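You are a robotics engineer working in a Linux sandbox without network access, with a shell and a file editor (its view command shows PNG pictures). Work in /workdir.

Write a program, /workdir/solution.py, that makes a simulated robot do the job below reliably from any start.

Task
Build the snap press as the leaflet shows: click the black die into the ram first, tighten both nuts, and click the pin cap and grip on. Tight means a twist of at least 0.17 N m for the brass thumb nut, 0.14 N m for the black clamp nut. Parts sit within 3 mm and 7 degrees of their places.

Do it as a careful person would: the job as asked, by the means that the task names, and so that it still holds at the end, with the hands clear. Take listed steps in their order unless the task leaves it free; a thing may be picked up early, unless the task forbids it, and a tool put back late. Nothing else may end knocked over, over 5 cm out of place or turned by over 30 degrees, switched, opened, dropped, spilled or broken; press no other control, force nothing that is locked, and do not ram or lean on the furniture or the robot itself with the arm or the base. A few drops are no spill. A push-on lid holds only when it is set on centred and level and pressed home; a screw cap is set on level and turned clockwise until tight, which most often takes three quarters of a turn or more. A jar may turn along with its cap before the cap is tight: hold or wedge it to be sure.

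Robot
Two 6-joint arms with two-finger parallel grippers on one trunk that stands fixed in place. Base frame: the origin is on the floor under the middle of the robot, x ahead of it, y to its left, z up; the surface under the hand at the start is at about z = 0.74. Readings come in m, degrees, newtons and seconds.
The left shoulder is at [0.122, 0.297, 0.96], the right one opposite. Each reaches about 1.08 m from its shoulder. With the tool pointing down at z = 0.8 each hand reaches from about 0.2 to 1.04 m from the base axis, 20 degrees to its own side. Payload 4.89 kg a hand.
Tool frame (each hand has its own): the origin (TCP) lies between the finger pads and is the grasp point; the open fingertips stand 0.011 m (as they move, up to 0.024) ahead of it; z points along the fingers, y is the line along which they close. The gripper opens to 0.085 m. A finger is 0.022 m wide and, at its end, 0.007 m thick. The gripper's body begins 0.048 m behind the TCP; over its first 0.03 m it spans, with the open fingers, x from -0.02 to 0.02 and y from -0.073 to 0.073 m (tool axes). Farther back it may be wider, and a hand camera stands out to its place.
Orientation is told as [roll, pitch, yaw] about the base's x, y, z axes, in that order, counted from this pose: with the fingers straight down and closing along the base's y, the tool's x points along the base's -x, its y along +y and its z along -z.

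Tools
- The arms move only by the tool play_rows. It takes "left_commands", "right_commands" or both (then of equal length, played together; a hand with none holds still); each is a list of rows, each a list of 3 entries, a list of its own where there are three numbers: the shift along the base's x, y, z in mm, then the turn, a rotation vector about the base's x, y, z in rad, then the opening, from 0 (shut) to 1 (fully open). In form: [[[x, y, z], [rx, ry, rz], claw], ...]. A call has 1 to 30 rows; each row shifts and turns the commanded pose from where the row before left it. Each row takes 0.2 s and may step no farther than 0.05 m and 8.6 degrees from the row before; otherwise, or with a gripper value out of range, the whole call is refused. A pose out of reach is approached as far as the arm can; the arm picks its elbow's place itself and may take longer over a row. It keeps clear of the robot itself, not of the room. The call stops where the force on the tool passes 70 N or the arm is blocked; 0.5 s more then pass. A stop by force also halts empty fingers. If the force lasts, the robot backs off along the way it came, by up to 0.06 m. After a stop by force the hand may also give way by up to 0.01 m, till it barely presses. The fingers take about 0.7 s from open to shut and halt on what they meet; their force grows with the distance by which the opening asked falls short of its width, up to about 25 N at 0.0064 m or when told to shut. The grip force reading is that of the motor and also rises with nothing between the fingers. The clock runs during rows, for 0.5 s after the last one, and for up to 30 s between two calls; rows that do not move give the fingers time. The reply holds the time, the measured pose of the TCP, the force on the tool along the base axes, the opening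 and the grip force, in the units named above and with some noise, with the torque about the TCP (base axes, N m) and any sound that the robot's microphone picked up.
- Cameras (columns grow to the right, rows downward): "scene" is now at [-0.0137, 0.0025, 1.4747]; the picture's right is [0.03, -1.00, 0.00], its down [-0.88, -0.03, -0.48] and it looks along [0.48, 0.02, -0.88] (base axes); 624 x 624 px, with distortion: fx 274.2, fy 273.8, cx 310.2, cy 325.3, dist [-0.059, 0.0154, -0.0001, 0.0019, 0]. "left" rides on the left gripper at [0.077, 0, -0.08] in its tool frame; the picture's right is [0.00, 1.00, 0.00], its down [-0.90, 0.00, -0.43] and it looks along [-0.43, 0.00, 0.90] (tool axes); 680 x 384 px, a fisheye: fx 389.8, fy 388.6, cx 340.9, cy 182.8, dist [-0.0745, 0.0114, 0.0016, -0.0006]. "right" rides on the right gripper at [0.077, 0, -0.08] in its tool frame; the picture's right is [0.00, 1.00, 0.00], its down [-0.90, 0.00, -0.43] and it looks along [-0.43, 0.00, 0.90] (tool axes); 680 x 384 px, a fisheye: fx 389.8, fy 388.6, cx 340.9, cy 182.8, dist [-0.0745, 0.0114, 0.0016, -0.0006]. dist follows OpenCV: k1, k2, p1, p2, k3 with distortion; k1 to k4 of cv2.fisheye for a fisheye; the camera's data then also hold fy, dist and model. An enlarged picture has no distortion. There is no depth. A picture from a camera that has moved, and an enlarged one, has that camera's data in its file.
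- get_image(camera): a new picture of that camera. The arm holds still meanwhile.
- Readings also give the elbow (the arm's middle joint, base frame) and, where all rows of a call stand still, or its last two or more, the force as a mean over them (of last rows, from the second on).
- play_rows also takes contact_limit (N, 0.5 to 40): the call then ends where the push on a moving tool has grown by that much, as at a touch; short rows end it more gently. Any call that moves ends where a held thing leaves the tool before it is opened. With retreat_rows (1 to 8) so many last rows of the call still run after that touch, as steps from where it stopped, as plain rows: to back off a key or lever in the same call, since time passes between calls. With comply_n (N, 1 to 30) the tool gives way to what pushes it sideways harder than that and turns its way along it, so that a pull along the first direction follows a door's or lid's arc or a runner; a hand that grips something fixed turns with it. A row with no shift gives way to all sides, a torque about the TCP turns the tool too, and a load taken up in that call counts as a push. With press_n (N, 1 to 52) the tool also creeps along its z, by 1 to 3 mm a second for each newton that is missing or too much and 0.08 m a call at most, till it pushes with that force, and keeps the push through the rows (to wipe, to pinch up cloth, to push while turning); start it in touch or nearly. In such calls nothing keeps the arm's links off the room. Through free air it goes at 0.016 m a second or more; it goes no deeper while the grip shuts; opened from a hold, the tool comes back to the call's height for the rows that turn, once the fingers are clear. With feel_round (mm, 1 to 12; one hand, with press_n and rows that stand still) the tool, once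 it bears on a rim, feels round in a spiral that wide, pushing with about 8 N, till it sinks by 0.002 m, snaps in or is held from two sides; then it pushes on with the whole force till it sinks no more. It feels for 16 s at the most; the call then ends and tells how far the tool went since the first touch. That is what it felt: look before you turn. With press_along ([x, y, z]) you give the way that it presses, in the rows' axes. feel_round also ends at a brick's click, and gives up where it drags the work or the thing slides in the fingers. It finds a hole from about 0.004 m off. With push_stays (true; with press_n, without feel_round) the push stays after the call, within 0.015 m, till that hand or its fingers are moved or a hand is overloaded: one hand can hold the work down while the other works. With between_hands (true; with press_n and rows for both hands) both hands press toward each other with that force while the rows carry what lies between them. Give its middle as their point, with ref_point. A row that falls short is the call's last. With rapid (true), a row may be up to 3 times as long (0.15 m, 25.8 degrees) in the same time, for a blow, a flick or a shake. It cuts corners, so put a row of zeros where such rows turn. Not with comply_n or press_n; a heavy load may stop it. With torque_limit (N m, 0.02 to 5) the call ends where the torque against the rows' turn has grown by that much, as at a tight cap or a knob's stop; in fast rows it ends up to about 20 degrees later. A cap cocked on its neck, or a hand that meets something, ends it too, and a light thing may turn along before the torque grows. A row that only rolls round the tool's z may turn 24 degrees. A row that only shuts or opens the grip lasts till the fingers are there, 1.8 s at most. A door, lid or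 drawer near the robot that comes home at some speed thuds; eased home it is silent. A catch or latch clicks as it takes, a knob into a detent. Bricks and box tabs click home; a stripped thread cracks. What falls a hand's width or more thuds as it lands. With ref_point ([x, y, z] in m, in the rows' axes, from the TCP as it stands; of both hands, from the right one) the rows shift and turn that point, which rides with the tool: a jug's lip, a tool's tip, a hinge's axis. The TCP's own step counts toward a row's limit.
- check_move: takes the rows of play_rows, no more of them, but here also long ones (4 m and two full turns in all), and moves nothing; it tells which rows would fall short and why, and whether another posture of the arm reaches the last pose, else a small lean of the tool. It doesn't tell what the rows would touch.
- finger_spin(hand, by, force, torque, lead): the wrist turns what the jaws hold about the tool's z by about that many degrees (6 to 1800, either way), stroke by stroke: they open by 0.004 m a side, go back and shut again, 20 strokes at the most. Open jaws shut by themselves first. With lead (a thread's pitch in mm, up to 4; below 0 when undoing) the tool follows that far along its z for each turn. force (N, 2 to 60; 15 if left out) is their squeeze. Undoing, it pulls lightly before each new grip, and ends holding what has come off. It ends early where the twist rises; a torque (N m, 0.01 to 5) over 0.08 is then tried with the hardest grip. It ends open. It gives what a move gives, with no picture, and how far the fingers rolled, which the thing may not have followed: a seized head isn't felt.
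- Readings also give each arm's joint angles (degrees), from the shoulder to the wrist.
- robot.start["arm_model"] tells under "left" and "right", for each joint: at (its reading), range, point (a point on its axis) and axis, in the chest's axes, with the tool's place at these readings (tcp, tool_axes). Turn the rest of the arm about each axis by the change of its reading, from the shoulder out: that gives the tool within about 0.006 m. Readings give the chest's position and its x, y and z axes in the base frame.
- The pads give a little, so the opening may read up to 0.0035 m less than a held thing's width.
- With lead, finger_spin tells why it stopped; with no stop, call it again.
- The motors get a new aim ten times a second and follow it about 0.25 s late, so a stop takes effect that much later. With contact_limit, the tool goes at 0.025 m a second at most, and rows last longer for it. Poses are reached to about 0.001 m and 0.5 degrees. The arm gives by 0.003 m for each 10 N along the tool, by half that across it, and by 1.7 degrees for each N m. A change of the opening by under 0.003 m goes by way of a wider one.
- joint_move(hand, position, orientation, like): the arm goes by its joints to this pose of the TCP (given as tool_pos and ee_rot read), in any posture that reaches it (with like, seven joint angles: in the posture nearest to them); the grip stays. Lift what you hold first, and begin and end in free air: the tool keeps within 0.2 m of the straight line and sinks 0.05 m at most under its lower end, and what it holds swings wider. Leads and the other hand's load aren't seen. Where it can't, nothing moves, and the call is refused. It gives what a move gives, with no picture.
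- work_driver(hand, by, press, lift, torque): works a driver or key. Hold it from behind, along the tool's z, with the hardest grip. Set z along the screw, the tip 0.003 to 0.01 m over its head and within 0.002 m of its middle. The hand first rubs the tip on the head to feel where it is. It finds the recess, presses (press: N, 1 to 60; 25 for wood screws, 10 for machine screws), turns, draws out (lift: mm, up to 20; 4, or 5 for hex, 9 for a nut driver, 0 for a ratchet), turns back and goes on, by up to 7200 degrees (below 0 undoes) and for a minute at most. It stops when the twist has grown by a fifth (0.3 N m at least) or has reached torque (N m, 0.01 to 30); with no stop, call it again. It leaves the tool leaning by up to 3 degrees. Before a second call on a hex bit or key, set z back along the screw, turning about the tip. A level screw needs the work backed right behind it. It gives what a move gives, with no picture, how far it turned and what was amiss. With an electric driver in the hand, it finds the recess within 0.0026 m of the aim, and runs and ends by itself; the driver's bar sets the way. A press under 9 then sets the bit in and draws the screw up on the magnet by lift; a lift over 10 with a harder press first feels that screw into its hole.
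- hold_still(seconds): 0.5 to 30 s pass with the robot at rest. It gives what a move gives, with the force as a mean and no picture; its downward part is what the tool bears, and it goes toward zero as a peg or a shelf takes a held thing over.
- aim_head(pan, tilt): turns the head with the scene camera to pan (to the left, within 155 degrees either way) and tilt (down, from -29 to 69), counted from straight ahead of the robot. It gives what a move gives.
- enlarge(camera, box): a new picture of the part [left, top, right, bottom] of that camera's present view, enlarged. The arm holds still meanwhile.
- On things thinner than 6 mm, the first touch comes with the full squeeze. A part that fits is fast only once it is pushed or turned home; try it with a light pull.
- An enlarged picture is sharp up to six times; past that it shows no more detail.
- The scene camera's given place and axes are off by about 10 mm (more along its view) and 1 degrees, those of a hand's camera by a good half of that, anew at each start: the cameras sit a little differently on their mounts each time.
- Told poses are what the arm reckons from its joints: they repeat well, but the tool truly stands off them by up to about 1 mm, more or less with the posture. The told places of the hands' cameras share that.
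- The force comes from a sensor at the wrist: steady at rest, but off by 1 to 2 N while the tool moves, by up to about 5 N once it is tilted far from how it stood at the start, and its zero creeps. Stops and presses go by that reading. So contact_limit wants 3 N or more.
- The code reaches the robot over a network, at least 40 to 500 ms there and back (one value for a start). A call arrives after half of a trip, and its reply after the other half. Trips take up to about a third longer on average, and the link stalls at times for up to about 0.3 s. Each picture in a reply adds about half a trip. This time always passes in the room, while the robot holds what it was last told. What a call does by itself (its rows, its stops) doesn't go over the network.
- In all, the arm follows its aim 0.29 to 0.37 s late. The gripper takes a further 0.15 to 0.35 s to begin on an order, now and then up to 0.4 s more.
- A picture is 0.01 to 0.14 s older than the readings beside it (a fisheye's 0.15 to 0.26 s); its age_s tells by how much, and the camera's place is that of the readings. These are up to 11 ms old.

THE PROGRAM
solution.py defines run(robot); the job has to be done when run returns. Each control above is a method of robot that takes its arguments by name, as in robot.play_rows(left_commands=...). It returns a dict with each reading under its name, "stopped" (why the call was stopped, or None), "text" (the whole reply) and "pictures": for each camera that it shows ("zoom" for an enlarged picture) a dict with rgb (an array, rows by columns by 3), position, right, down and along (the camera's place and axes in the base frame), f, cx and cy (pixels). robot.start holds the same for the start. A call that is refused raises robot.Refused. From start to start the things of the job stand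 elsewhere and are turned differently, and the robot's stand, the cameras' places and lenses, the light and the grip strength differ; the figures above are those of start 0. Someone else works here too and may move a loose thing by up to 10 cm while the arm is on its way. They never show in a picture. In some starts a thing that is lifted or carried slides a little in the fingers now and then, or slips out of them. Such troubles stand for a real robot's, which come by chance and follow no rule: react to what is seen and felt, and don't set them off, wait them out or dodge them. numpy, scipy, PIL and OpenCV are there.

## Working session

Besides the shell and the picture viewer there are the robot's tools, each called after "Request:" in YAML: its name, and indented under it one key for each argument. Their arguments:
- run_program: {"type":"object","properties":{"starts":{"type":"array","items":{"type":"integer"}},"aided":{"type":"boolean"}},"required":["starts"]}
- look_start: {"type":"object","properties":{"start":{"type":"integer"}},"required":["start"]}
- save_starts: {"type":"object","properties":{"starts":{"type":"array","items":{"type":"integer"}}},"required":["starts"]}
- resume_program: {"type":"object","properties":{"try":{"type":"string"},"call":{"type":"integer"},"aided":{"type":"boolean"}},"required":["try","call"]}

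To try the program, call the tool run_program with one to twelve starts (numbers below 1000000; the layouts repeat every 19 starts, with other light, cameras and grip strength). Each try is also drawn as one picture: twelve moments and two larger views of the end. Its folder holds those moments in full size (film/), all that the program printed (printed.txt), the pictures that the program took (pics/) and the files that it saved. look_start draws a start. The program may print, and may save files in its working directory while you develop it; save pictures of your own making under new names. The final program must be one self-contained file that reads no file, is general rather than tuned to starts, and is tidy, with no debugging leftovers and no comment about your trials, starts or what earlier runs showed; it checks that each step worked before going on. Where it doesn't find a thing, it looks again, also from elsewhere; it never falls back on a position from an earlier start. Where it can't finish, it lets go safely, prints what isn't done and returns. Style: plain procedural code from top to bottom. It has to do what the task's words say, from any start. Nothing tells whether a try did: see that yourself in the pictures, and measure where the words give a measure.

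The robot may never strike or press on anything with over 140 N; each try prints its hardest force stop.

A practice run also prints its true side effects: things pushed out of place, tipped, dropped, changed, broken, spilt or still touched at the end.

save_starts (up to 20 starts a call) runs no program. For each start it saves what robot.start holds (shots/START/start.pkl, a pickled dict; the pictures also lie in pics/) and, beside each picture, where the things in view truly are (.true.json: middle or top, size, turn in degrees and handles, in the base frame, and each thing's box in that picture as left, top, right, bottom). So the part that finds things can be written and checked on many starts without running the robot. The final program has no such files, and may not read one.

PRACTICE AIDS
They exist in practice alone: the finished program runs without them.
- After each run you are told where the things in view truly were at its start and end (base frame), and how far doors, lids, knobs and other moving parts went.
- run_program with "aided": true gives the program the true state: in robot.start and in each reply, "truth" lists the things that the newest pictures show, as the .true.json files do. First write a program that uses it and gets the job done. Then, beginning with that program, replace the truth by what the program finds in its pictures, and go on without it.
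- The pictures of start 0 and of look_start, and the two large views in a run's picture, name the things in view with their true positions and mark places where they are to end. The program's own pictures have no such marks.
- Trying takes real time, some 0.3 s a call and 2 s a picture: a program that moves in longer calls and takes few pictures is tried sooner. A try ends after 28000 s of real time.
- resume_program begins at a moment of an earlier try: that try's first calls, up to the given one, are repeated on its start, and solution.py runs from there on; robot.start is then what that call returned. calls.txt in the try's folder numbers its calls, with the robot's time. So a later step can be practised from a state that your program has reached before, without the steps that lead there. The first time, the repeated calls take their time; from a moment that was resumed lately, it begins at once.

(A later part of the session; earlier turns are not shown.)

```bash
cd /workdir; cat src/80_build.py src/90_run.py
```

```text
# ---------------------------------------------------------------- putting parts in place

def pose_of(name):
    return S["press"] if name == "frame" else S["at"][name]


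def seat_of(name, base=None):
    """A part's pose in its place, the way in, and how many mm before its seat it enters."""
    on, offset, way, depth, _ = SEATS[name]
    base = pose_of(on) if base is None else base
    return base @ offset, base[:3, :3] @ way, depth


def tool_for(hand, seat):
    """The tool's pose with the held part in the seat."""
    name, H = S["held"][hand]
    return aligned(name, seat, S["aim"][hand] @ H) @ inv(H)


def region(name):
    """Which of the edge points of what the part sits on lie near its seat."""
    centre, half = SEATS[name][4]
    return (np.abs(PARTS[SEATS[name][0]]["shape"]["point"] - centre) < half).all(1)


def vantage(hand, name, hover):
    """The tool pose near hover from which the hand's camera sees most of the part's seat."""
    on, cloud, load = SEATS[name][0], obstacles(hand=OTHER[hand]), S["held"][hand]
    shape = {key: value if key == "tri" else value[region(name)] for key, value in PARTS[on]["shape"].items()}
    side = unit(np.cross(Z, hover[:3, 1]))
    best = -np.inf, hover
    for by in [a * side + b * hover[:3, 1] + c * Z for a in (0, 35, -35, 70, -70) for b in (0, 45, -45) for c in (0, 35)]:
        T = shifted(hover, by)
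        if not by.any() or (posture(hand, T)[0] > 2 and clearance(hand, T, S["width"][hand], cloud, load) > 8):
            view = dict(lens_at(hand, T), tool=T)
            seen = len(outline(shape, pose_of(on), view, screens_for(view, on), 400))
            best = max(best, (np.log(seen + 3) - np.linalg.norm(by) / 110 - 0.3 * by.any(), T), key=lambda b: b[0])
    return best[1]


def sight(hand, name):
    """The pose of what the part sits on, as the hand's camera sees it near the seat."""
    on = SEATS[name][0]
    view = close_view(hand, apply(pose_of(on), PARTS[on]["shape"]["point"][region(name)]), 14)
    spread = dict(frame=[1, 1, 0.3, 0.1, 0.1, 0.15], head=[1, 1, 0.3, 0.3, 0.3, 1], lever=[1, 1, 1, 0.3, 2, 2])[on]
    return fit([view], on, pose_of(on), spread, (3, 2.5, 2, 1.4, 1, 0.7, 0.5, 0.4), screens_for(view, on))


def press_on(hand, way, force, seconds, **options):
    return play(hand, [S["aim"][hand]], rest=int(5 * seconds), press_n=force, press_along=way.round(4).tolist(), **options)


def relax(hand, idle):
    """Backs off till the tool hardly presses on anything; idle is the force that it reads in free air."""
    for _ in range(3):
        load, z = force_on(hand) - idle, tool(hand)[:3, 2]
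        if np.linalg.norm(load) < 2.5:
            break
        shift_by(hand, 0.15 * load + 0.2 * (load @ z) * z, 4, rest=2)
    S["aim"][hand] = tool(hand)


def slide_in(hand, seat, way, depth, push=10, slack=1.8, feel=True):
    """Slides the held part along way into its seat, where it meets a stop; True if it got to within slack mm of it."""
    short = lambda: (seat - tool(hand) @ S["held"][hand][1])[:3, 3] @ way
    settle(hand, shifted(tool_for(hand, seat), -(depth + 3) * way), way)
    S["idle"][hand] = force_on(hand)
    for limit in (push, 1.4 * push):
        if short() > slack:
            shift_by(hand, (short() + 0.4 * push) * way, 1.5, rest=0, contact_limit=limit)
    if short() > slack and feel:
        press_on(hand, way, push, 1 + short() / 12, feel_round=3)
    arrived = short() < slack
    relax(hand, S["idle"][hand])
    return arrived


def click_in(hand, seat, way, depth):
    """Pushes the held part into its seat, harder by steps, while a busy other hand pushes back; True if it was heard to click."""
    S["clicked"] = False
    if slide_in(hand, seat, way, depth, 10, 3, False):
        for _ in range(12):
            if S["clicked"] or (S["idle"][hand] - force_on(hand)) @ way > 18:
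                break
            shift_by(hand, 0.8 * way)
            if S["busy"]:
                shift_by(S["busy"], -0.8 * way)
        for pushing in filter(None, [hand, S["busy"]]):
            relax(pushing, S["idle"][pushing])
    return S["clicked"]


def probe_in(hand, seat, way, depth):
    """Slides the lever between the cheeks, a little above the ram, and tries farther to either side where it meets one of them."""
    for aside in (0, 0.6, -0.6, 1.2, -1.2, 0.3, -0.3, 1.8, -1.8, 2.4, -2.4):
        W = shifted(tool_for(hand, seat), aside * np.cross(Z, way))
        settle(hand, shifted(W, -(depth + 3) * way), way)
        if not shift_by(hand, 9 * way, 1.2, rest=0, contact_limit=4)["stopped"]:
            if not shift_by(hand, (depth - 6) * way, 2, contact_limit=8)["stopped"]:
                return True
        shift_by(hand, -((tool(hand) - W)[:3, 3] @ way + depth + 3) * way, 4)
    return False


def seat_stations(name, hands=HANDS, suits=None, beside=()):
    """The part's seat as a goal for the planner; beside are points to be kept clear as well."""
    seat, way, depth = seat_of(name)
    seats = [seat, seat @ EITHER_WAY_UP[name]] if name in EITHER_WAY_UP else [seat]
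    return [station(name, T, np.vstack([obstacles(name), *beside]), hands, (depth + 15) * way, suits) for T in seats]


def install(name, enter=slide_in, goals=None, start=None):
    """Takes a part to its seat and gets it in with enter; returns the hand, which still holds it.

    start(hand, seat) may choose the tool's pose at the seat once the part is in the hand.
    """
    hand, on = None, SEATS[name][0]
    for _ in range(6):
        if not (hand and S["held"][hand]):
            hand, W = bring(name, goals or (lambda: seat_stations(name)))
        seat, way, depth = seat_of(name)
        H = S["held"][hand][1] @ upending(name, W @ S["held"][hand][1], seat)
        S["held"][hand] = name, H
        W = start(hand, seat) if start else aligned(name, seat, W @ H) @ inv(H)
        hover = shifted(W, -(depth + 15) * way)
        look = vantage(hand, name, hover)
        if not carry(hand, look) or (on == "ram" and look_at_loose(hand, on) > 5):
            continue
        base = pose_of(on) if on == "ram" else sight(hand, name)
        if on != "frame":
            S["at"][on] = base
        seat, way, depth = seat_of(name, base)
        W = tool_for(hand, seat)
        if not np.allclose(look, hover):
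            go(hand, shifted(W, -(depth + 15) * way))
        if enter(hand, seat, way, depth) and holding(hand):
            return hand
        shift_by(hand, -((tool(hand) - W)[:3, 3] @ way + depth + 15) * way, 4)
    raise RuntimeError(f"the {name} does not go into its place")


def withdraw(hand):
    S["busy"] = None if S["busy"] == hand else S["busy"]
    ungrip(hand)
    play(hand, [backed(S["aim"][hand], 12), backed(S["aim"][hand], 45)], stride=15)


def confirm(hand, name):
    """Looks at a part that was let go of, and fails unless it sits in its place."""
    view = close_view(hand, box_of(name, S["at"][name], 10))
    screens, seat = screens_for(view, name), seat_of(name)[0]
    T = fit([view], name, S["at"][name], [1, 1, 1, 1.2, 1.2, 1.2], (3, 2, 1.4, 1, 0.7, 0.5), screens)
    if support(view, PARTS[name]["shape"], T, screens, 0.5).mean() < 0.35:
        seek([name])
    else:
        S["at"][name] = T
    if np.linalg.norm(middle(name, S["at"][name]) - middle(name, seat)) > 3 or angle(S["at"][name][:3, 2], seat[:3, 2]) > 6:
        raise RuntimeError(f"the {name} does not sit in its place")


# ---------------------------------------------------------------- nuts

def axial(W, G):
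    """Only grasps from above the top of a round part, along its axis, will do."""
    return np.where((G[:, 2, 2] < -0.999) & (np.hypot(G[:, 0, 3], G[:, 1, 3]) < 1), 0, np.inf)


def free_sweep(hand, W, width):
    """The tool's pose at the start of the longest clockwise stroke that it has room for at W, and that stroke in degrees."""
    cloud = obstacles("thumb nut", "clamp nut")
    poses = [turned(W, turn(Z, heading(S["press"][:3, 0]) - heading(W[:3, 1]) - a), W[:3, 3]) for a in range(0, 360, 3)]
    free = [spare > 4 and min(clearance(hand, shifted(T, h * Z), width + 6, cloud) for h in (0, 8)) > 1.2
            for T, spare in zip(poses, posture(hand, np.array(poses))[0])]
    runs = np.array([(free * 2 + [False]).index(False, i) - i for i in range(len(free))])
    best = np.argmax(runs + 3 * np.array([T[:3, 0] @ W[:3, 0] for T in poses]))
    return poses[best], 3 * (min(runs[best], 61) - 1)


def run_down(hand, sweep, step):
    """Turns the nut by as many strokes as one call holds; returns their number, or 0 if the twist rose."""
    z, wide = S["aim"][hand][:3, 2], S["width"][hand] + 6
    rolls = lambda by, most, claw: [[[0, 0, 0], (z * np.radians(by) / (abs(by) // most + 1)).tolist(), claw / 85]] * int(abs(by) // most + 1)
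    stroke = rolls(0, 1, 0) + rolls(sweep, step, 0) + rolls(0, 1, 0) + rolls(0, 1, wide) + rolls(-sweep, 22, wide)
    count, S["claw"][hand] = max(30 // len(stroke), 1), wide
    if order("play_rows", **{hand + "_commands": stroke * count}, torque_limit=0.09)["stopped"]:
        S["aim"][hand] = tool(hand)
        set_claw(hand, wide)
        return 0
    return count


def on_stud(name):
    T, (seat, _, depth) = S["at"].get(name), seat_of(name)
    return T is not None and apart(name, T, seat) < depth + 3 and np.linalg.norm((T - seat)[:2, 3]) < 3.5 and angle(T[:3, 2], Z) < 8


def screw_on(name, pitch):
    """Sets a nut on its stud, or takes hold of it there, and turns it down till the twist rises."""
    seat, (G, widths, poor) = seat_of(name)[0], grasps(name)
    if on_stud(name):
        hand, g = "right", np.argmin(poor + axial(None, G))
        if not seize(hand, name, g, free_sweep(hand, pose(S["at"][name][:3, 3]) @ G[g], widths[g])[0], 6):
            raise RuntimeError(f"the {name} cannot be gripped on its stud")
    else:
        hand = install(name, lambda *place: slide_in(*place, 5, place[3] - 2, False), lambda: seat_stations(name, suits=axial),
                       lambda hand, seat: free_sweep(hand, tool_for(hand, seat), S["width"][hand])[0])
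    top, sweep = tool(hand), min(free_sweep(hand, tool_for(hand, seat), S["width"][hand])[1], 108)
    length, turns, rises = (top @ S["held"][hand][1] - seat)[2, 3], 0, 0
    while rises < 2 and turns < length / pitch + 4:
        strokes = run_down(hand, sweep, 22 if (turns + 1.3) * pitch < length and not rises else 7)
        turns, rises = turns + max(strokes, 0.3) * sweep / 360, 0 if strokes else rises + 1
        play(hand, [shifted(top, -min(turns * pitch, length) * Z)], rest=0)
    withdraw(hand)
    confirm(hand, name)


def pinch_round(name, aim):
    """Turns a nut by one stroke between the shut fingertips of both hands, till the twist reaches aim; returns the twist.

    Two arms bear on the rim far harder than one pair of jaws, which slips on smooth metal before the nut is tight.
    """
    radius, centre = PARTS[name]["holds"][0][0] / 2, np.r_[S["at"][name][:2, 3], seat_of(name)[0][2, 3] + 11.5]
    ways, start = {hand: SIDE[hand] * S["press"][:3, :2] for hand in HANDS}, {}
    for hand in sorted(HANDS, key=lambda hand: np.linalg.norm(tool(hand)[:3, 3] - centre)):
        R, S["claw"][hand] = S["press"][:3, :3] @ turn(X, -42 * SIDE[hand]) @ DOWN, 0
        start[hand] = pose(centre + ways[hand] @ [-1, radius + 4] - R @ [0, -7 * SIDE[hand], tip(0)], R)
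        go(hand, shifted(start[hand], 40 * Z))
    for hand in HANDS:
        if play(hand, [shifted(start[hand], 12 * Z), start[hand]], stride=7, rest=3, contact_limit=7)["stopped"]:
            raise RuntimeError(f"the {hand} hand does not get down beside the {name}")
        S["idle"][hand] = force_on(hand)
        shift_by(hand, ways[hand] @ [0, -8], 1, contact_limit=4)
    twist, load = 0, dict.fromkeys(HANDS, (0, 0))
    for step in range(21):
        move_both({hand: ways[hand] @ [0.75 * (step > 3), np.clip(0.17 * (load[hand][1] - 30), -2, 1)] for hand in HANDS})
        load = {hand: (force_on(hand) - S["idle"][hand]) @ ways[hand] for hand in HANDS}
        twist = max(twist, -(load["left"][0] + load["right"][0]) * radius / 1000)
        if twist > aim or (step > 2 and min(load["left"][1], load["right"][1]) < 10):
            break
    move_both({hand: ways[hand] @ [-1.5, 9] for hand in HANDS})
    move_both(dict.fromkeys(HANDS, 40 * Z))
    return twist


def tighten(name, tight):
    """Turns a nut that is down till it takes a good two times the twist that counts as tight."""
    for _ in range(4):
        twist = pinch_round(name, 2.1 * tight)
        if twist > 1.7 * tight:
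            print(f"The {name} takes a twist of {twist:.2f} N m.")
            return
    raise RuntimeError(f"the {name} takes a twist of only {twist:.2f} N m")


# ---------------------------------------------------------------- the steps of the leaflet

def leaning(towards, degrees):
    """A cost for tool poses that do not point about so many degrees off the vertical, towards a direction in the press's axes."""
    aim = S["press"][:3, :3] @ (np.sin(np.radians(degrees)) * towards - np.cos(np.radians(degrees)) * Z)
    return lambda W, G: (angle(W[:, :3, 2], aim) / 20) ** 2


def ram_stands(name):
    """Whether the ram stands firmly on its flange, where a hand can get at its top."""
    T, (seat, way, depth) = S["at"][name], seat_of("black die", S["at"][name])
    return angle(T[:3, 2], Z) < 2.5 and np.ptp(floor(apply(T, ring(4, 0)), 0)) < 1 \
        and np.isfinite(station("black die", seat, obstacles(name, "black die"), HANDS, (depth + 15) * way, axial)["best"]).any()


def click_die():
    """Stands the ram on its flange and clicks the die into it; a die that has come unlatched is taken out and put in anew."""
    name = "ram with die" if "ram with die" in S["at"] else "ram"
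    for _ in range(3):
        if not ram_stands(name):
            set_down(*bring(name, lambda: stopovers(name, obstacles(name), HANDS, [-Z])))
    if name != "ram":
        S["at"]["ram"], S["gone"] = S["at"].pop(name), [name]
        S["at"]["black die"] = seat_of("black die")[0]
    hand = install("black die", click_in)
    withdraw(hand)
    confirm(hand, "black die")
    del S["at"]["black die"]
    S["at"]["ram with die"], S["gone"] = S["at"].pop("ram"), ["ram", "black die"]


def put_on(name, push=10, slack=1.8, feel=True):
    hand = install(name, lambda *place: slide_in(*place, push, slack, feel))
    withdraw(hand)
    confirm(hand, name)


def put_ram_in():
    if not S["clicked"]:
        click_die()
    hand = install("ram with die", lambda *place: slide_in(*place, 8, 4))
    if not S["clicked"]:
        shift_by(hand, 100 * Z, 6)
        raise RuntimeError("the black die came unlatched on its way in")
    withdraw(hand)
    confirm(hand, "ram with die")


def line_up_eye():
    """Brings the hole in the lever, which the left hand holds, in line with those in the cheeks, as the right hand's camera sees them."""
    if not take_viewpoint("right", apply(S["at"]["head"], [-10, 0, 78]), 260, (80, 100, 60, 120), (55, 42, 68)):
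        raise RuntimeError("the right hand finds no place from which to see the lever")
    for _ in range(4):
        lever = tool("left") @ S["held"]["left"][1]
        view = close_view("right", np.vstack([box_of("lever", lever, 5), apply(S["at"]["head"], corners([-17, -17, 20], [60, 17, 95]))]))
        reaches = 3, 2, 1.4, 1, 0.7, 0.5, 0.4
        S["at"]["head"] = head = fit([view], "head", S["at"]["head"], [1, 0.7, 1, 0.2, 0.5, 0.3], reaches, screens_for(view, "head"))
        lever = shifted(lever, -apply(inv(head), lever[:3, 3])[1] * head[:3, 1])
        lever = fit([view], "lever", lever, [1.5, 0.2, 1.5, 0.2, 1.5, 0.2], reaches, screens_for(view, "lever"))
        S["held"]["left"] = "lever", inv(tool("left")) @ lever
        seat, across_it = shifted(seat_of("lever")[0], -3.6 * Z), head[:3, 1]
        miss, pitch = (seat - lever)[:3, 3], rotvec(seat[:3, :3] @ lever[:3, :3].T) @ across_it
        miss -= (miss @ across_it) * across_it
        if np.linalg.norm(miss) < 0.7:
            return
        goal = turned(S["aim"]["left"], turn(across_it, np.degrees(pitch)), lever[:3, 3])
        play("left", [goal, shifted(goal, miss)], stride=1, twist=1, rest=2)
    if np.linalg.norm(miss) > 1.5:
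        raise RuntimeError("the lever's hole does not come in line with the cheeks")


def hinge_lever():
    """The left hand holds the lever while the right one pushes the pin through; then the right one backs the pin for the cap."""
    pin_goals = lambda: seat_stations("pin", ["right"], leaning(Y, 40))
    W = bring("pin", pin_goals, pick=False)[1]
    room = [arm_cloud("right", shifted(W, -back * S["press"][:3, 1]), 45) for back in (0, 50)]
    bring("cap", lambda: seat_stations("cap", ["left"], leaning(-Y, 40), room[:1]), pick=False)
    S["busy"] = install("lever", probe_in, lambda: seat_stations("lever", ["left"], leaning(X, 20), room))
    line_up_eye()
    install("pin", lambda *place: slide_in(*place, 7), pin_goals)
    withdraw("left")
    S["at"]["lever"], S["busy"] = S["at"]["head"] @ HINGED, "right"


def click_cap():
    install("cap", click_in, lambda: seat_stations("cap", ["left"], leaning(-Y, 40)))
    for hand in HANDS:
        withdraw(hand)
    confirm("left", "cap")
    confirm("right", "pin")


def click_grip():
    hand = install("grip", click_in)
    withdraw(hand)
    confirm(hand, "grip")


# ---------------------------------------------------------------- the job

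def free_hands():
    """Lets go of a part that is in its place, lays any other aside, and parks both hands."""
    for hand in HANDS:
        if S["held"][hand] and not holding(hand):
            S["held"][hand], S["width"][hand] = None, 0
        if S["held"][hand]:
            name, H = S["held"][hand]
            if SEATS.get(name, [None])[0] in (*S["at"], "frame") and apart(name, tool(hand) @ H, seat_of(name)[0]) < SEATS[name][3] + 3:
                withdraw(hand)
            else:
                lay_aside(hand)
    S["busy"] = None
    for hand in HANDS:
        park(hand)


STEPS = [
    ("find the kit", [], survey),
    ("click the black die into the ram", ["black die", "ram", "ram with die"], click_die),
    ("put the brass die in the anvil", ["brass die"], lambda: put_on("brass die")),
    ("lay the edge guide over the studs", ["edge guide"], lambda: put_on("edge guide")),
    ("screw the thumb nut on", ["thumb nut"], lambda: screw_on("thumb nut", 1.0)),
    ("tighten the thumb nut", [], lambda: tighten("thumb nut", 0.17)),
    ("put the head on the column", ["head"], lambda: put_on("head")),
    ("screw the clamp nut on", ["clamp nut"], lambda: screw_on("clamp nut", 1.25)),
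    ("tighten the clamp nut", [], lambda: tighten("clamp nut", 0.14)),
    ("stand the spring on the head", ["spring"], lambda: put_on("spring", push=4, feel=False)),
    ("put the ram through the spring", ["black die", "ram", "ram with die"], put_ram_in),
    ("pin the lever to the head", ["lever", "pin", "cap"], hinge_lever),
    ("click the cap on the pin", ["cap"], click_cap),
    ("click the grip on the lever", ["grip"], click_grip),
]


def attempt(action):
    """Runs the action; False, with the trouble printed, if it could not be finished."""
    try:
        action()
        return True
    except (RuntimeError, S["robot"].Refused) as trouble:
        print(f"Trouble: {trouble}.")
        return False


def perform(parts, step):
    """Does a step, and starts it afresh if it goes wrong; True once it has worked."""
    for _ in range(3):
        lost = [name for name in parts if name not in (*S["at"], *S["gone"], *[load[0] for load in S["held"].values() if load])]
        if (not lost or attempt(lambda: seek(lost))) and attempt(step):
            return True
        attempt(free_hands)
    return False


def run(robot):
    begin(robot)
    for done, (_, parts, step) in enumerate(STEPS):
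        if not perform(parts, step):
            print("Not done: " + "; ".join(words for words, _, _ in STEPS[done:]) + ".")
            return
    attempt(free_hands)
    print("The snap press is built.")
```

```bash
cd /workdir; cat src/50_survey.py src/55_find.py
```

```text
# ---------------------------------------------------------------- where the board and the cameras really are

def tint(view, points):
    """The middling colour at those of the points that the view takes in."""
    uv = project(view, points)
    return np.median(sample(view["rgb"], uv[inside(view, uv)][None])[0], axis=0)


def mat_points():
    x, y = np.meshgrid(np.arange(-160, 101, 17), np.arange(-420, 421, 17))
    return apply(S["press"], np.stack([x, y, 0 * x], -1)[abs(y) > 75])


def fixtures(view, P, lines=True):
    things = np.vstack([FRAME["tri"], FITTINGS["tri"]])
    return [(view, FRAME, P, None), (view, FITTINGS, P, apply(P, FRAME["tri"])),
            (view, GRID if lines else BOARD, P, apply(P, things))]


def refixed(view, fix):
    return dict(view, T=view["told"] @ fix)


def find_board(view):
    """The rough pose of the press, from the green of its board."""
    best, start = (-np.inf, None), S["press"]
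    for yaw in range(-30, 31, 2):
        P = pose(start[:3, 3], turn(Z, yaw))
        x, y = np.meshgrid(np.arange(-500, 501, 5.0), np.arange(-850, 851, 5.0))
        r, g, b = np.moveaxis(np.log(sample(view["rgb"], project(view, apply(P, np.stack([x, y, 0 * x], -1)))) + 6.0), 2, 0)
        green = (g - r).clip(-0.3, 0.45)
        inner, outer = cv2.blur(green, (57, 173)), cv2.blur(green, (65, 181))
        score = (inner - (outer * 65 * 181 - inner * 57 * 173) / (65 * 181 - 57 * 173))[86:-86, 28:-28]
        at = np.unravel_index(score.argmax(), score.shape)
        if score[at] > best[0]:
            best = score[at], P @ pose([x[86:, 28:][at] + 30, y[86:, 28:][at], 0])
    if best[0] < 0.1:
        raise RuntimeError("the kit's board is not in sight")
    return best[1]


def align_scene(views, reaches, lines):
    """Corrects the scene camera's pose by the board and the frame; returns the corrected views."""
    fix, aim = S["fix"]["scene"], pose(apply(inv(views[0]["told"] @ S["fix"]["scene"]), S["press"][:3, 3]))
    fixed = lambda x: fix @ nudged(aim, x) @ inv(aim)
    x = adjust(lambda x: [item for view in views for item in fixtures(refixed(view, fixed(x)), S["press"], lines)],
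               [15, 15, 20, 0.03, 0.03, 0.03], reaches)
    S["fix"]["scene"] = fixed(x)
    return [refixed(view, fixed(x)) for view in views]


def find_leaflet(view):
    """The pose of the leaflet that stands behind the board, from its white face; None if none shows."""
    P = S["press"]
    paper = (hue(view, "steel") > 0.3) | (view["rgb"].min(2) > 235)
    paper = cv2.morphologyEx(paper.astype(np.uint8), cv2.MORPH_OPEN, np.ones((3, 3)))
    paper = cv2.morphologyEx(paper, cv2.MORPH_CLOSE, np.ones((25, 25))).astype(np.float32)
    y, up = np.meshgrid(np.arange(-250, 251, 10.0) + 5, np.arange(-35, 100, 10.0))
    face = np.stack([up * np.where(up > 0, 97 / 265, 1), y, up.clip(0)], -1).reshape(-1, 3)
    sign = np.where((abs(y) < 210) & (up > 0), 1.0, -1.0).ravel()
    guesses = [P @ pose([x, side, -9], turn(Z, yaw)) for x in range(115, 260, 8) for side in range(-200, 201, 10) for yaw in range(-24, 25, 3)]
    scores = (sample(paper, project(view, np.array([apply(T, face) for T in guesses]))) - 0.5) @ sign / len(sign)
    if scores.max() < 0.2:
        return None
    moved = lambda x: nudged(guesses[scores.argmax()], [x[0], x[1], 0, 0, 0, x[2]] * np.ones(6))
    return moved(adjust(lambda x: [(view, LEAFLET, moved(x), apply(P, FRAME["tri"]))], [8, 8, 0.05], (6, 4, 2)))


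def move_world(P):
    """Takes P as the press's pose, and everything that was found beside the press along with it."""
    change = P @ inv(S["press"])
    told = S["lens"]["scene"]["told"]
    S["fix"]["scene"] = inv(told) @ change @ told @ S["fix"]["scene"]
    S.update(press=P, at={name: change @ T for name, T in S["at"].items()}, leaflets=[change @ T for T in S["leaflets"]],
             strays=[apply(change, cloud) for cloud in S["strays"]])


def align_hands(views, board_known):
    """Finds how the hands' cameras sit on their mounts, and where the press stands, from views of the frame and the board's lines."""
    P, centre, fix = S["press"], apply(S["press"], [0, 0, 15]), dict(S["fix"])
    press = lambda x: nudged(P, np.r_[x[:3], 0, 0, x[3]])
    fixes = lambda x: {hand: nudged(fix[hand], x[4 + 6 * i:10 + 6 * i]) for i, hand in enumerate(HANDS)}
    spread = np.array(([0.3, 0.3, 0.3, 0.001] if board_known else [20, 20, 5, 0.03]) + [5, 5, 12, 0.012, 0.012, 0.012] * 2)
    seen = []
    for view in views:
        if inside(view, project(view, centre), 40):
            _, _, slide = scan(view, FRAME, "blue", S["fixed"][np.abs(S["fixed"][:, 1]) < 61], [P], centre, 60, 55)[0]
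            seen.append((view, project(view, centre) + slide))
    misses = lambda x: np.concatenate([x / spread] + [
        (project(refixed(view, fixes(x)[view["camera"]]), apply(press(x), [0, 0, 15])) - uv) / 3 for view, uv in seen])
    x = least_squares(misses, np.zeros(16), x_scale=spread, loss="soft_l1").x
    for reaches, lines in (((10, 7, 5), False), ((5, 3, 2, 1.5, 1, 1), True)):
        staged = lambda x: [item for view in views for item in fixtures(refixed(view, fixes(x)[view["camera"]]), press(x), lines)]
        x = adjust(staged, spread, reaches, x, 400)
    move_world(press(x))
    S["fix"].update(fixes(x))
    return min(np.concatenate([support(*item, 0.6) for item in fixtures(refixed(view, S["fix"][view["camera"]]), S["press"])[::2]]).mean()
               for view in views)


# ---------------------------------------------------------------- finding parts

def middle(name, T):
    return apply(T, PARTS[name]["centre"])


def grounded(name, T, eye):
    """T slid along the line of sight till the part rests on the board or table."""
    ray = middle(name, T) - eye
    for _ in range(2):
        points = apply(T, PARTS[name]["skin"])
        least, most = ((points[:, 2] - floor(points, rim)).min() for rim in (3, -3))
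        T = shifted(T, -ray * (max(least, 0) + min(most, 0)) / ray[2])
    return T


def may_lean(name, T):
    """Whether the part lies over the board's edge or against one of its fittings."""
    points = apply(T, PARTS[name]["skin"])
    heights = np.r_[floor(points, 3), floor(points, -3)]
    low, high = points.min(0)[None], points.max(0)[None]
    return np.ptp(heights) > 1 or box_gap(apply(S["press"], S["fixed"][S["fixed"][:, 2] > 3]), low, high) < 4


def nearest_rest(name, T):
    """The least rotation that would lay the part in one of its resting poses."""
    down = -T[2, :3]
    ways = PARTS[name]["rests"]
    if PARTS[name]["spins"]:
        ways = [turn(Z, heading(down)) @ way for way in ways]
    return swing(T[:3, :3] @ min(ways, key=lambda way: angle(way, down)), -Z)


def fit(views, name, T, spread, reaches, screens=None):
    """The pose near T that fits the views best; spread is how far off T may be, in mm and degrees about the base's axes."""
    centre = pose(middle(name, T))
    moved = lambda x: nudged(centre, x) @ inv(centre) @ T
    spread = np.r_[spread[:3], np.radians(spread[3:])]
    return moved(adjust(lambda x: [(view, PARTS[name]["shape"], moved(x), screens) for view in views], spread, reaches))


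def likeness(view, name, T, screens=None, loose=False):
    """About 1 where the picture shows the part at T, and under 0.5 where it does not."""
    info, centre = PARTS[name], middle(name, T)
    scale = pixels_per_mm(view, centre)
    edges = support(view, info["shape"], T, screens, 0.3 + 0.35 / scale + 0.3 * (name == "spring")).mean()
    small = cropped(view, project(view, centre), (1.4 * info["size"] + 6) * scale, min(1, 45 / info["size"] / scale))
    body, colour = silhouette(small, info["shape"], T), hue(small, info["colour"])
    free = np.ones_like(body) if screens is None else 1 - silhouette(small, dict(tri=screens), np.eye(4))
    halo = (cv2.dilate(body, np.ones((11, 11))) - cv2.dilate(body, np.ones((3, 3)))) * free
    filled, spilt, clear = ((c * mask).sum() / (mask.sum() + 1) for c, mask in ((colour, body * free), (colour, halo), (hue(small, "ground"), halo)))
    shown = inside(view, project(view, apply(T, info["skin"]))).mean()
    score = edges + 0.4 * (min(filled * (2.5 if info["colour"] == "steel" else 1.2), 1) - 1.5 * spilt) - loose * max(0.45 - clear, 0)
    return score * min(shown + 0.15, 1)


def identify(view, name, uv, window, screens=None, guess=None):
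    """The likeness and the pose of the best fit of a loose part near the pixel uv."""
    info, eye = PARTS[name], view["T"][:3, 3]
    centred = lambda R, at: grounded(name, pose(spot_at(view, at, S["press"][2, 3]) - R @ info["centre"], R), eye)
    kinds = [[centred(turn(Z, yaw) @ swing(down, -Z), uv) for yaw in
              ([0] if info["spins"] and abs(down[2]) > 0.99 else range(0, 360, 12 if info["spins"] else 8))] for down in info["rests"]]
    if info["spins"] and any(may_lean(name, T) for kind in kinds for T in kind[::6]):
        kinds.append([centred(turn(Z, yaw) @ turn(Y, tilt), uv) for tilt in (20, 42, 65, 115, 140) for yaw in range(0, 360, 24)])
    kind_of = {id(T): k for k, kind in enumerate(kinds) for T in kind}
    ranked = scan(view, info["shape"], info["colour"], info["cloud"], sum(kinds, []), middle(name, kinds[0][0]), info["size"], window)
    tried, best = [], (-1, None)
    if guess is not None and ranked:
        ranked.append((ranked[0][0], guess, project(view, middle(name, guess)) - uv))
    for rough, T, slide in ranked:
        kind, axes = kind_of.get(id(T), -1), T[:3, 2:3] if info["spins"] else T[:3, :3]
        alike = [other for k, other in tried if k == kind]
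        if rough > ranked[0][0] - 0.2 and len(alike) < 3 - (len(tried) > 4) * 2 and all(np.abs(axes - other).max() > 0.3 for other in alike):
            tried.append((kind, axes))
            T = centred(T[:3, :3], uv + slide)
            lean = 15 if kind == len(info["rests"]) else 7 if kind < 0 or may_lean(name, T) else 0.2
            coarse = max(info["size"] / 11, 2)
            for reaches in ((coarse, coarse, coarse * 0.6), (coarse * 0.6, 1, 0.8, 0.6)):
                T = grounded(name, fit([view], name, T, [5, 5, 0.3, lean, lean, 10], reaches, screens), eye)
            tilt = np.degrees(np.linalg.norm(rotvec(nearest_rest(name, T))))
            best = max(best, (likeness(view, name, T, screens, True) - min(tilt, 10) * 0.008, T), key=lambda b: b[0])
    return best


def blobs(view, colour, known):
    """The middles, in pixels, and the areas, in square mm, of the patches of a colour outside the known mask."""
    scale = pixels_per_mm(view, spot_at(view, np.array(view["rgb"].shape[1::-1]) / 2, S["press"][2, 3]))
    disc = lambda mm: cv2.getStructuringElement(cv2.MORPH_ELLIPSE, (int(mm * scale) | 1,) * 2)
    mask = (hue(view, colour) > 0.5).astype(np.uint8) * (1 - cv2.dilate(known, disc(4)))
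    if colour == "steel":
        mask = cv2.morphologyEx(mask, cv2.MORPH_CLOSE, disc(2.5))
    mask = cv2.morphologyEx(cv2.morphologyEx(mask, cv2.MORPH_OPEN, disc(3.5)), cv2.MORPH_CLOSE, disc(7))
    _, _, stats, middles = cv2.connectedComponentsWithStats(mask)
    return [(uv, area / scale ** 2) for uv, area in zip(middles[1:], stats[1:, 4]) if area > 30 * scale ** 2]


def search(view, names, screens=None):
    """Looks for the named parts in an enlarged picture; returns the pose of each that it finds."""
    things = [(FRAME, S["press"]), (FITTINGS, S["press"])] + [(LEAFLET, T) for T in S["leaflets"]]
    things += [(PARTS[name]["shape"], T) for name, T in S["at"].items() if name not in names]
    things += [(dict(tri=screens), np.eye(4))] * (screens is not None)
    known, found = np.max([silhouette(view, *thing) for thing in things], axis=0), {}
    for colour in sorted({PARTS[name]["colour"] for name in names}):
        kin, spots = [name for name in names if PARTS[name]["colour"] == colour], blobs(view, colour, known)
        scores, poses = np.zeros((len(kin), len(spots))), {}
        for i, j in np.ndindex(scores.shape):
            info, (uv, area) = PARTS[kin[i]], spots[j]
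            share = area / np.sort(info["high"] - info["low"])[1:].prod()
            if (0.02 if colour == "steel" else 0.1) < share < 3.5:
                window = info["size"] * (0.9 if colour == "steel" or share < 0.35 else 0.45)
                scores[i, j], poses[i, j] = identify(view, kin[i], uv, window, screens)
        for i, j in sorted(zip(*linear_sum_assignment(scores * (scores > 0.68), maximize=True)), key=lambda ij: -scores[ij]):
            if scores[i, j] > 0.68 and not any(overlap(kin[i], poses[i, j], *other) for other in found.items()):
                found[kin[i]] = poses[i, j]
                S.setdefault("scores", {})[kin[i]] = scores[i, j]
    return found


def overlap(name, T, other, U):
    """Whether two parts at these poses would take up the same room."""
    near = lambda a, A, b, B: np.linalg.norm(apply(A, PARTS[a]["cloud"]) - middle(b, B), axis=1).min() < 12
    return near(name, T, other, U) or near(other, U, name, T)


def screens_for(view, *but):
    """The triangles of all that may hide something in the view: the frame, the fingers and every part but the named ones."""
    things = [(PARTS[name]["shape"], T) for name, T in dict(S["at"], frame=S["press"]).items() if name not in but] + [(FITTINGS, S["press"])]
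    tri = [apply(T, shape["tri"]) for shape, T in things]
    for hand, load in S["held"].items():
        T = view["tool"] if hand == view["camera"] else tool(hand)
        tri.append(finger_mesh(hand, T))
        if load and load[0] not in but:
            tri.append(apply(T @ load[1], PARTS[load[0]]["shape"]["tri"]))
    tri = np.vstack(tri)
    uv = project(view, tri)
    return tri[(uv.max(1) > 0).all(1) & (uv.min(1) < view["rgb"].shape[1::-1]).all(1)]


def scene_tiles():
    """Enlarged pictures from the scene camera that cover the board and the table around it."""
    return [close_view("scene", apply(S["press"], corners([x - 150, y - 145, 0], [x + 150, y + 145, 40])), 2)
            for x in (-140, 160) for y in (420, 140, -140, -420)]


def take_stock(view, names):
    """Looks for the named parts in a view, twice, as one part may hide another; returns those not found."""
    for _ in range(2):
        found = search(view, names, screens_for(view, *names)) if names else {}
        S["at"].update(found)
        names = [name for name in names if name not in found]
        if not found:
            break
    return names


def take_viewpoint(hand, target, distance, yaws, slants):
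    """Takes the hand's camera to the first place that it reaches of those from which it sees the target so; False if there is none."""
    cloud = obstacles(hand=OTHER[hand])
    for T in (viewpoint(hand, target, distance, yaw, slant) for slant in slants for yaw in yaws):
        if posture(hand, T)[0] > 3 and clearance(hand, T, 85, cloud) > 20 and travel(hand, T):
            set_claw(hand, 85)
            return True
    return False


def wide_view(hand):
    return close_view(hand, apply(tool(hand), corners([-200, -200, 81], [200, 200, 81])))


def seek(names):
    """Finds the named parts anew: with the scene camera, then with each hand's camera from several places."""
    for name in names:
        S["at"].pop(name, None)
    free = [hand for hand in HANDS if not S["held"][hand]]
    for hand in free:
        park(hand)
    names = take_stock(plan_view(scene_tiles(), [-285, -560], [300, 560], 1.6), names)
    for x, y in ((-170, 350), (-170, 90), (90, 350), (90, 130), (-60, 540), (-60, 230)):
        for hand in free:
            target = apply(S["press"], [x, SIDE[hand] * y, 0])
            yaws = heading(target - S["arm"][hand]["base"]) + np.array([0, 45, -45, 90, -90, 135, -135])
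            if names and take_viewpoint(hand, target, 360, yaws, (8, 20, 32)):
                names = take_stock(wide_view(hand), names)
                park(hand)
    if names:
        raise RuntimeError("not found: " + ", ".join(names))


def survey():
    """Finds the board, the leaflet and every part, and how the three cameras really sit."""
    for hand in HANDS:
        park(hand)
    order("aim_head", pan=0, tilt=56)
    S["press"] = find_board(whole_view("scene"))
    sight = S["press"][:3, 3] - S["lens"]["scene"]["T"][:3, 3]
    order("aim_head", pan=float(heading(sight)), tilt=float(90 - angle(sight, -Z)))
    view = whole_view("scene")
    S["press"] = find_board(view)
    for depth in (0, 30, -30):
        S["fix"]["scene"] = pose([0, 0, depth])
        view, = align_scene([view], (20, 14, 10, 7, 5, 4, 3), False)
        tiles = align_scene(scene_tiles(), (5, 3, 2, 1), True)
        if np.concatenate([support(*fixtures(tile, S["press"])[2], 0.6) for tile in tiles]).mean() > 0.6:
            break
    else:
        raise RuntimeError("the board does not look as it should")
    plan = plan_view(tiles, [-285, -560], [300, 560], 1.6)
    S["mat"]["scene"] = tint(plan, mat_points())
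    S["leaflets"] = [T for T in [find_leaflet(plan)] if T is not None]
    S["at"] = {name: S["press"] @ T for name, T in CRADLED.items()}
    missing = take_stock(plan, [name for name in PARTS if name not in (*CRADLED, "frame", "ram with die")])
    views = []
    for hand in HANDS:
        set_claw(hand, 85)
        for y, yaw, slant, distance in ((110, 0, 8, 400), (50, -80, 25, 340), (40, 0, 45, 330), (50, 80, 22, 340)):
            if travel(hand, viewpoint(hand, apply(S["press"], [-40, SIDE[hand] * y, 0]), distance, SIDE[hand] * yaw, slant)):
                views.append(wide_view(hand))
                S["mat"].setdefault(hand, tint(views[-1], mat_points()))
        park(hand)
    if len(S["mat"]) < 3 or align_hands(views, False) < 0.25:
        raise RuntimeError("the hands' cameras do not make out the frame")
    if missing:
        attempt(lambda: seek(missing))
```

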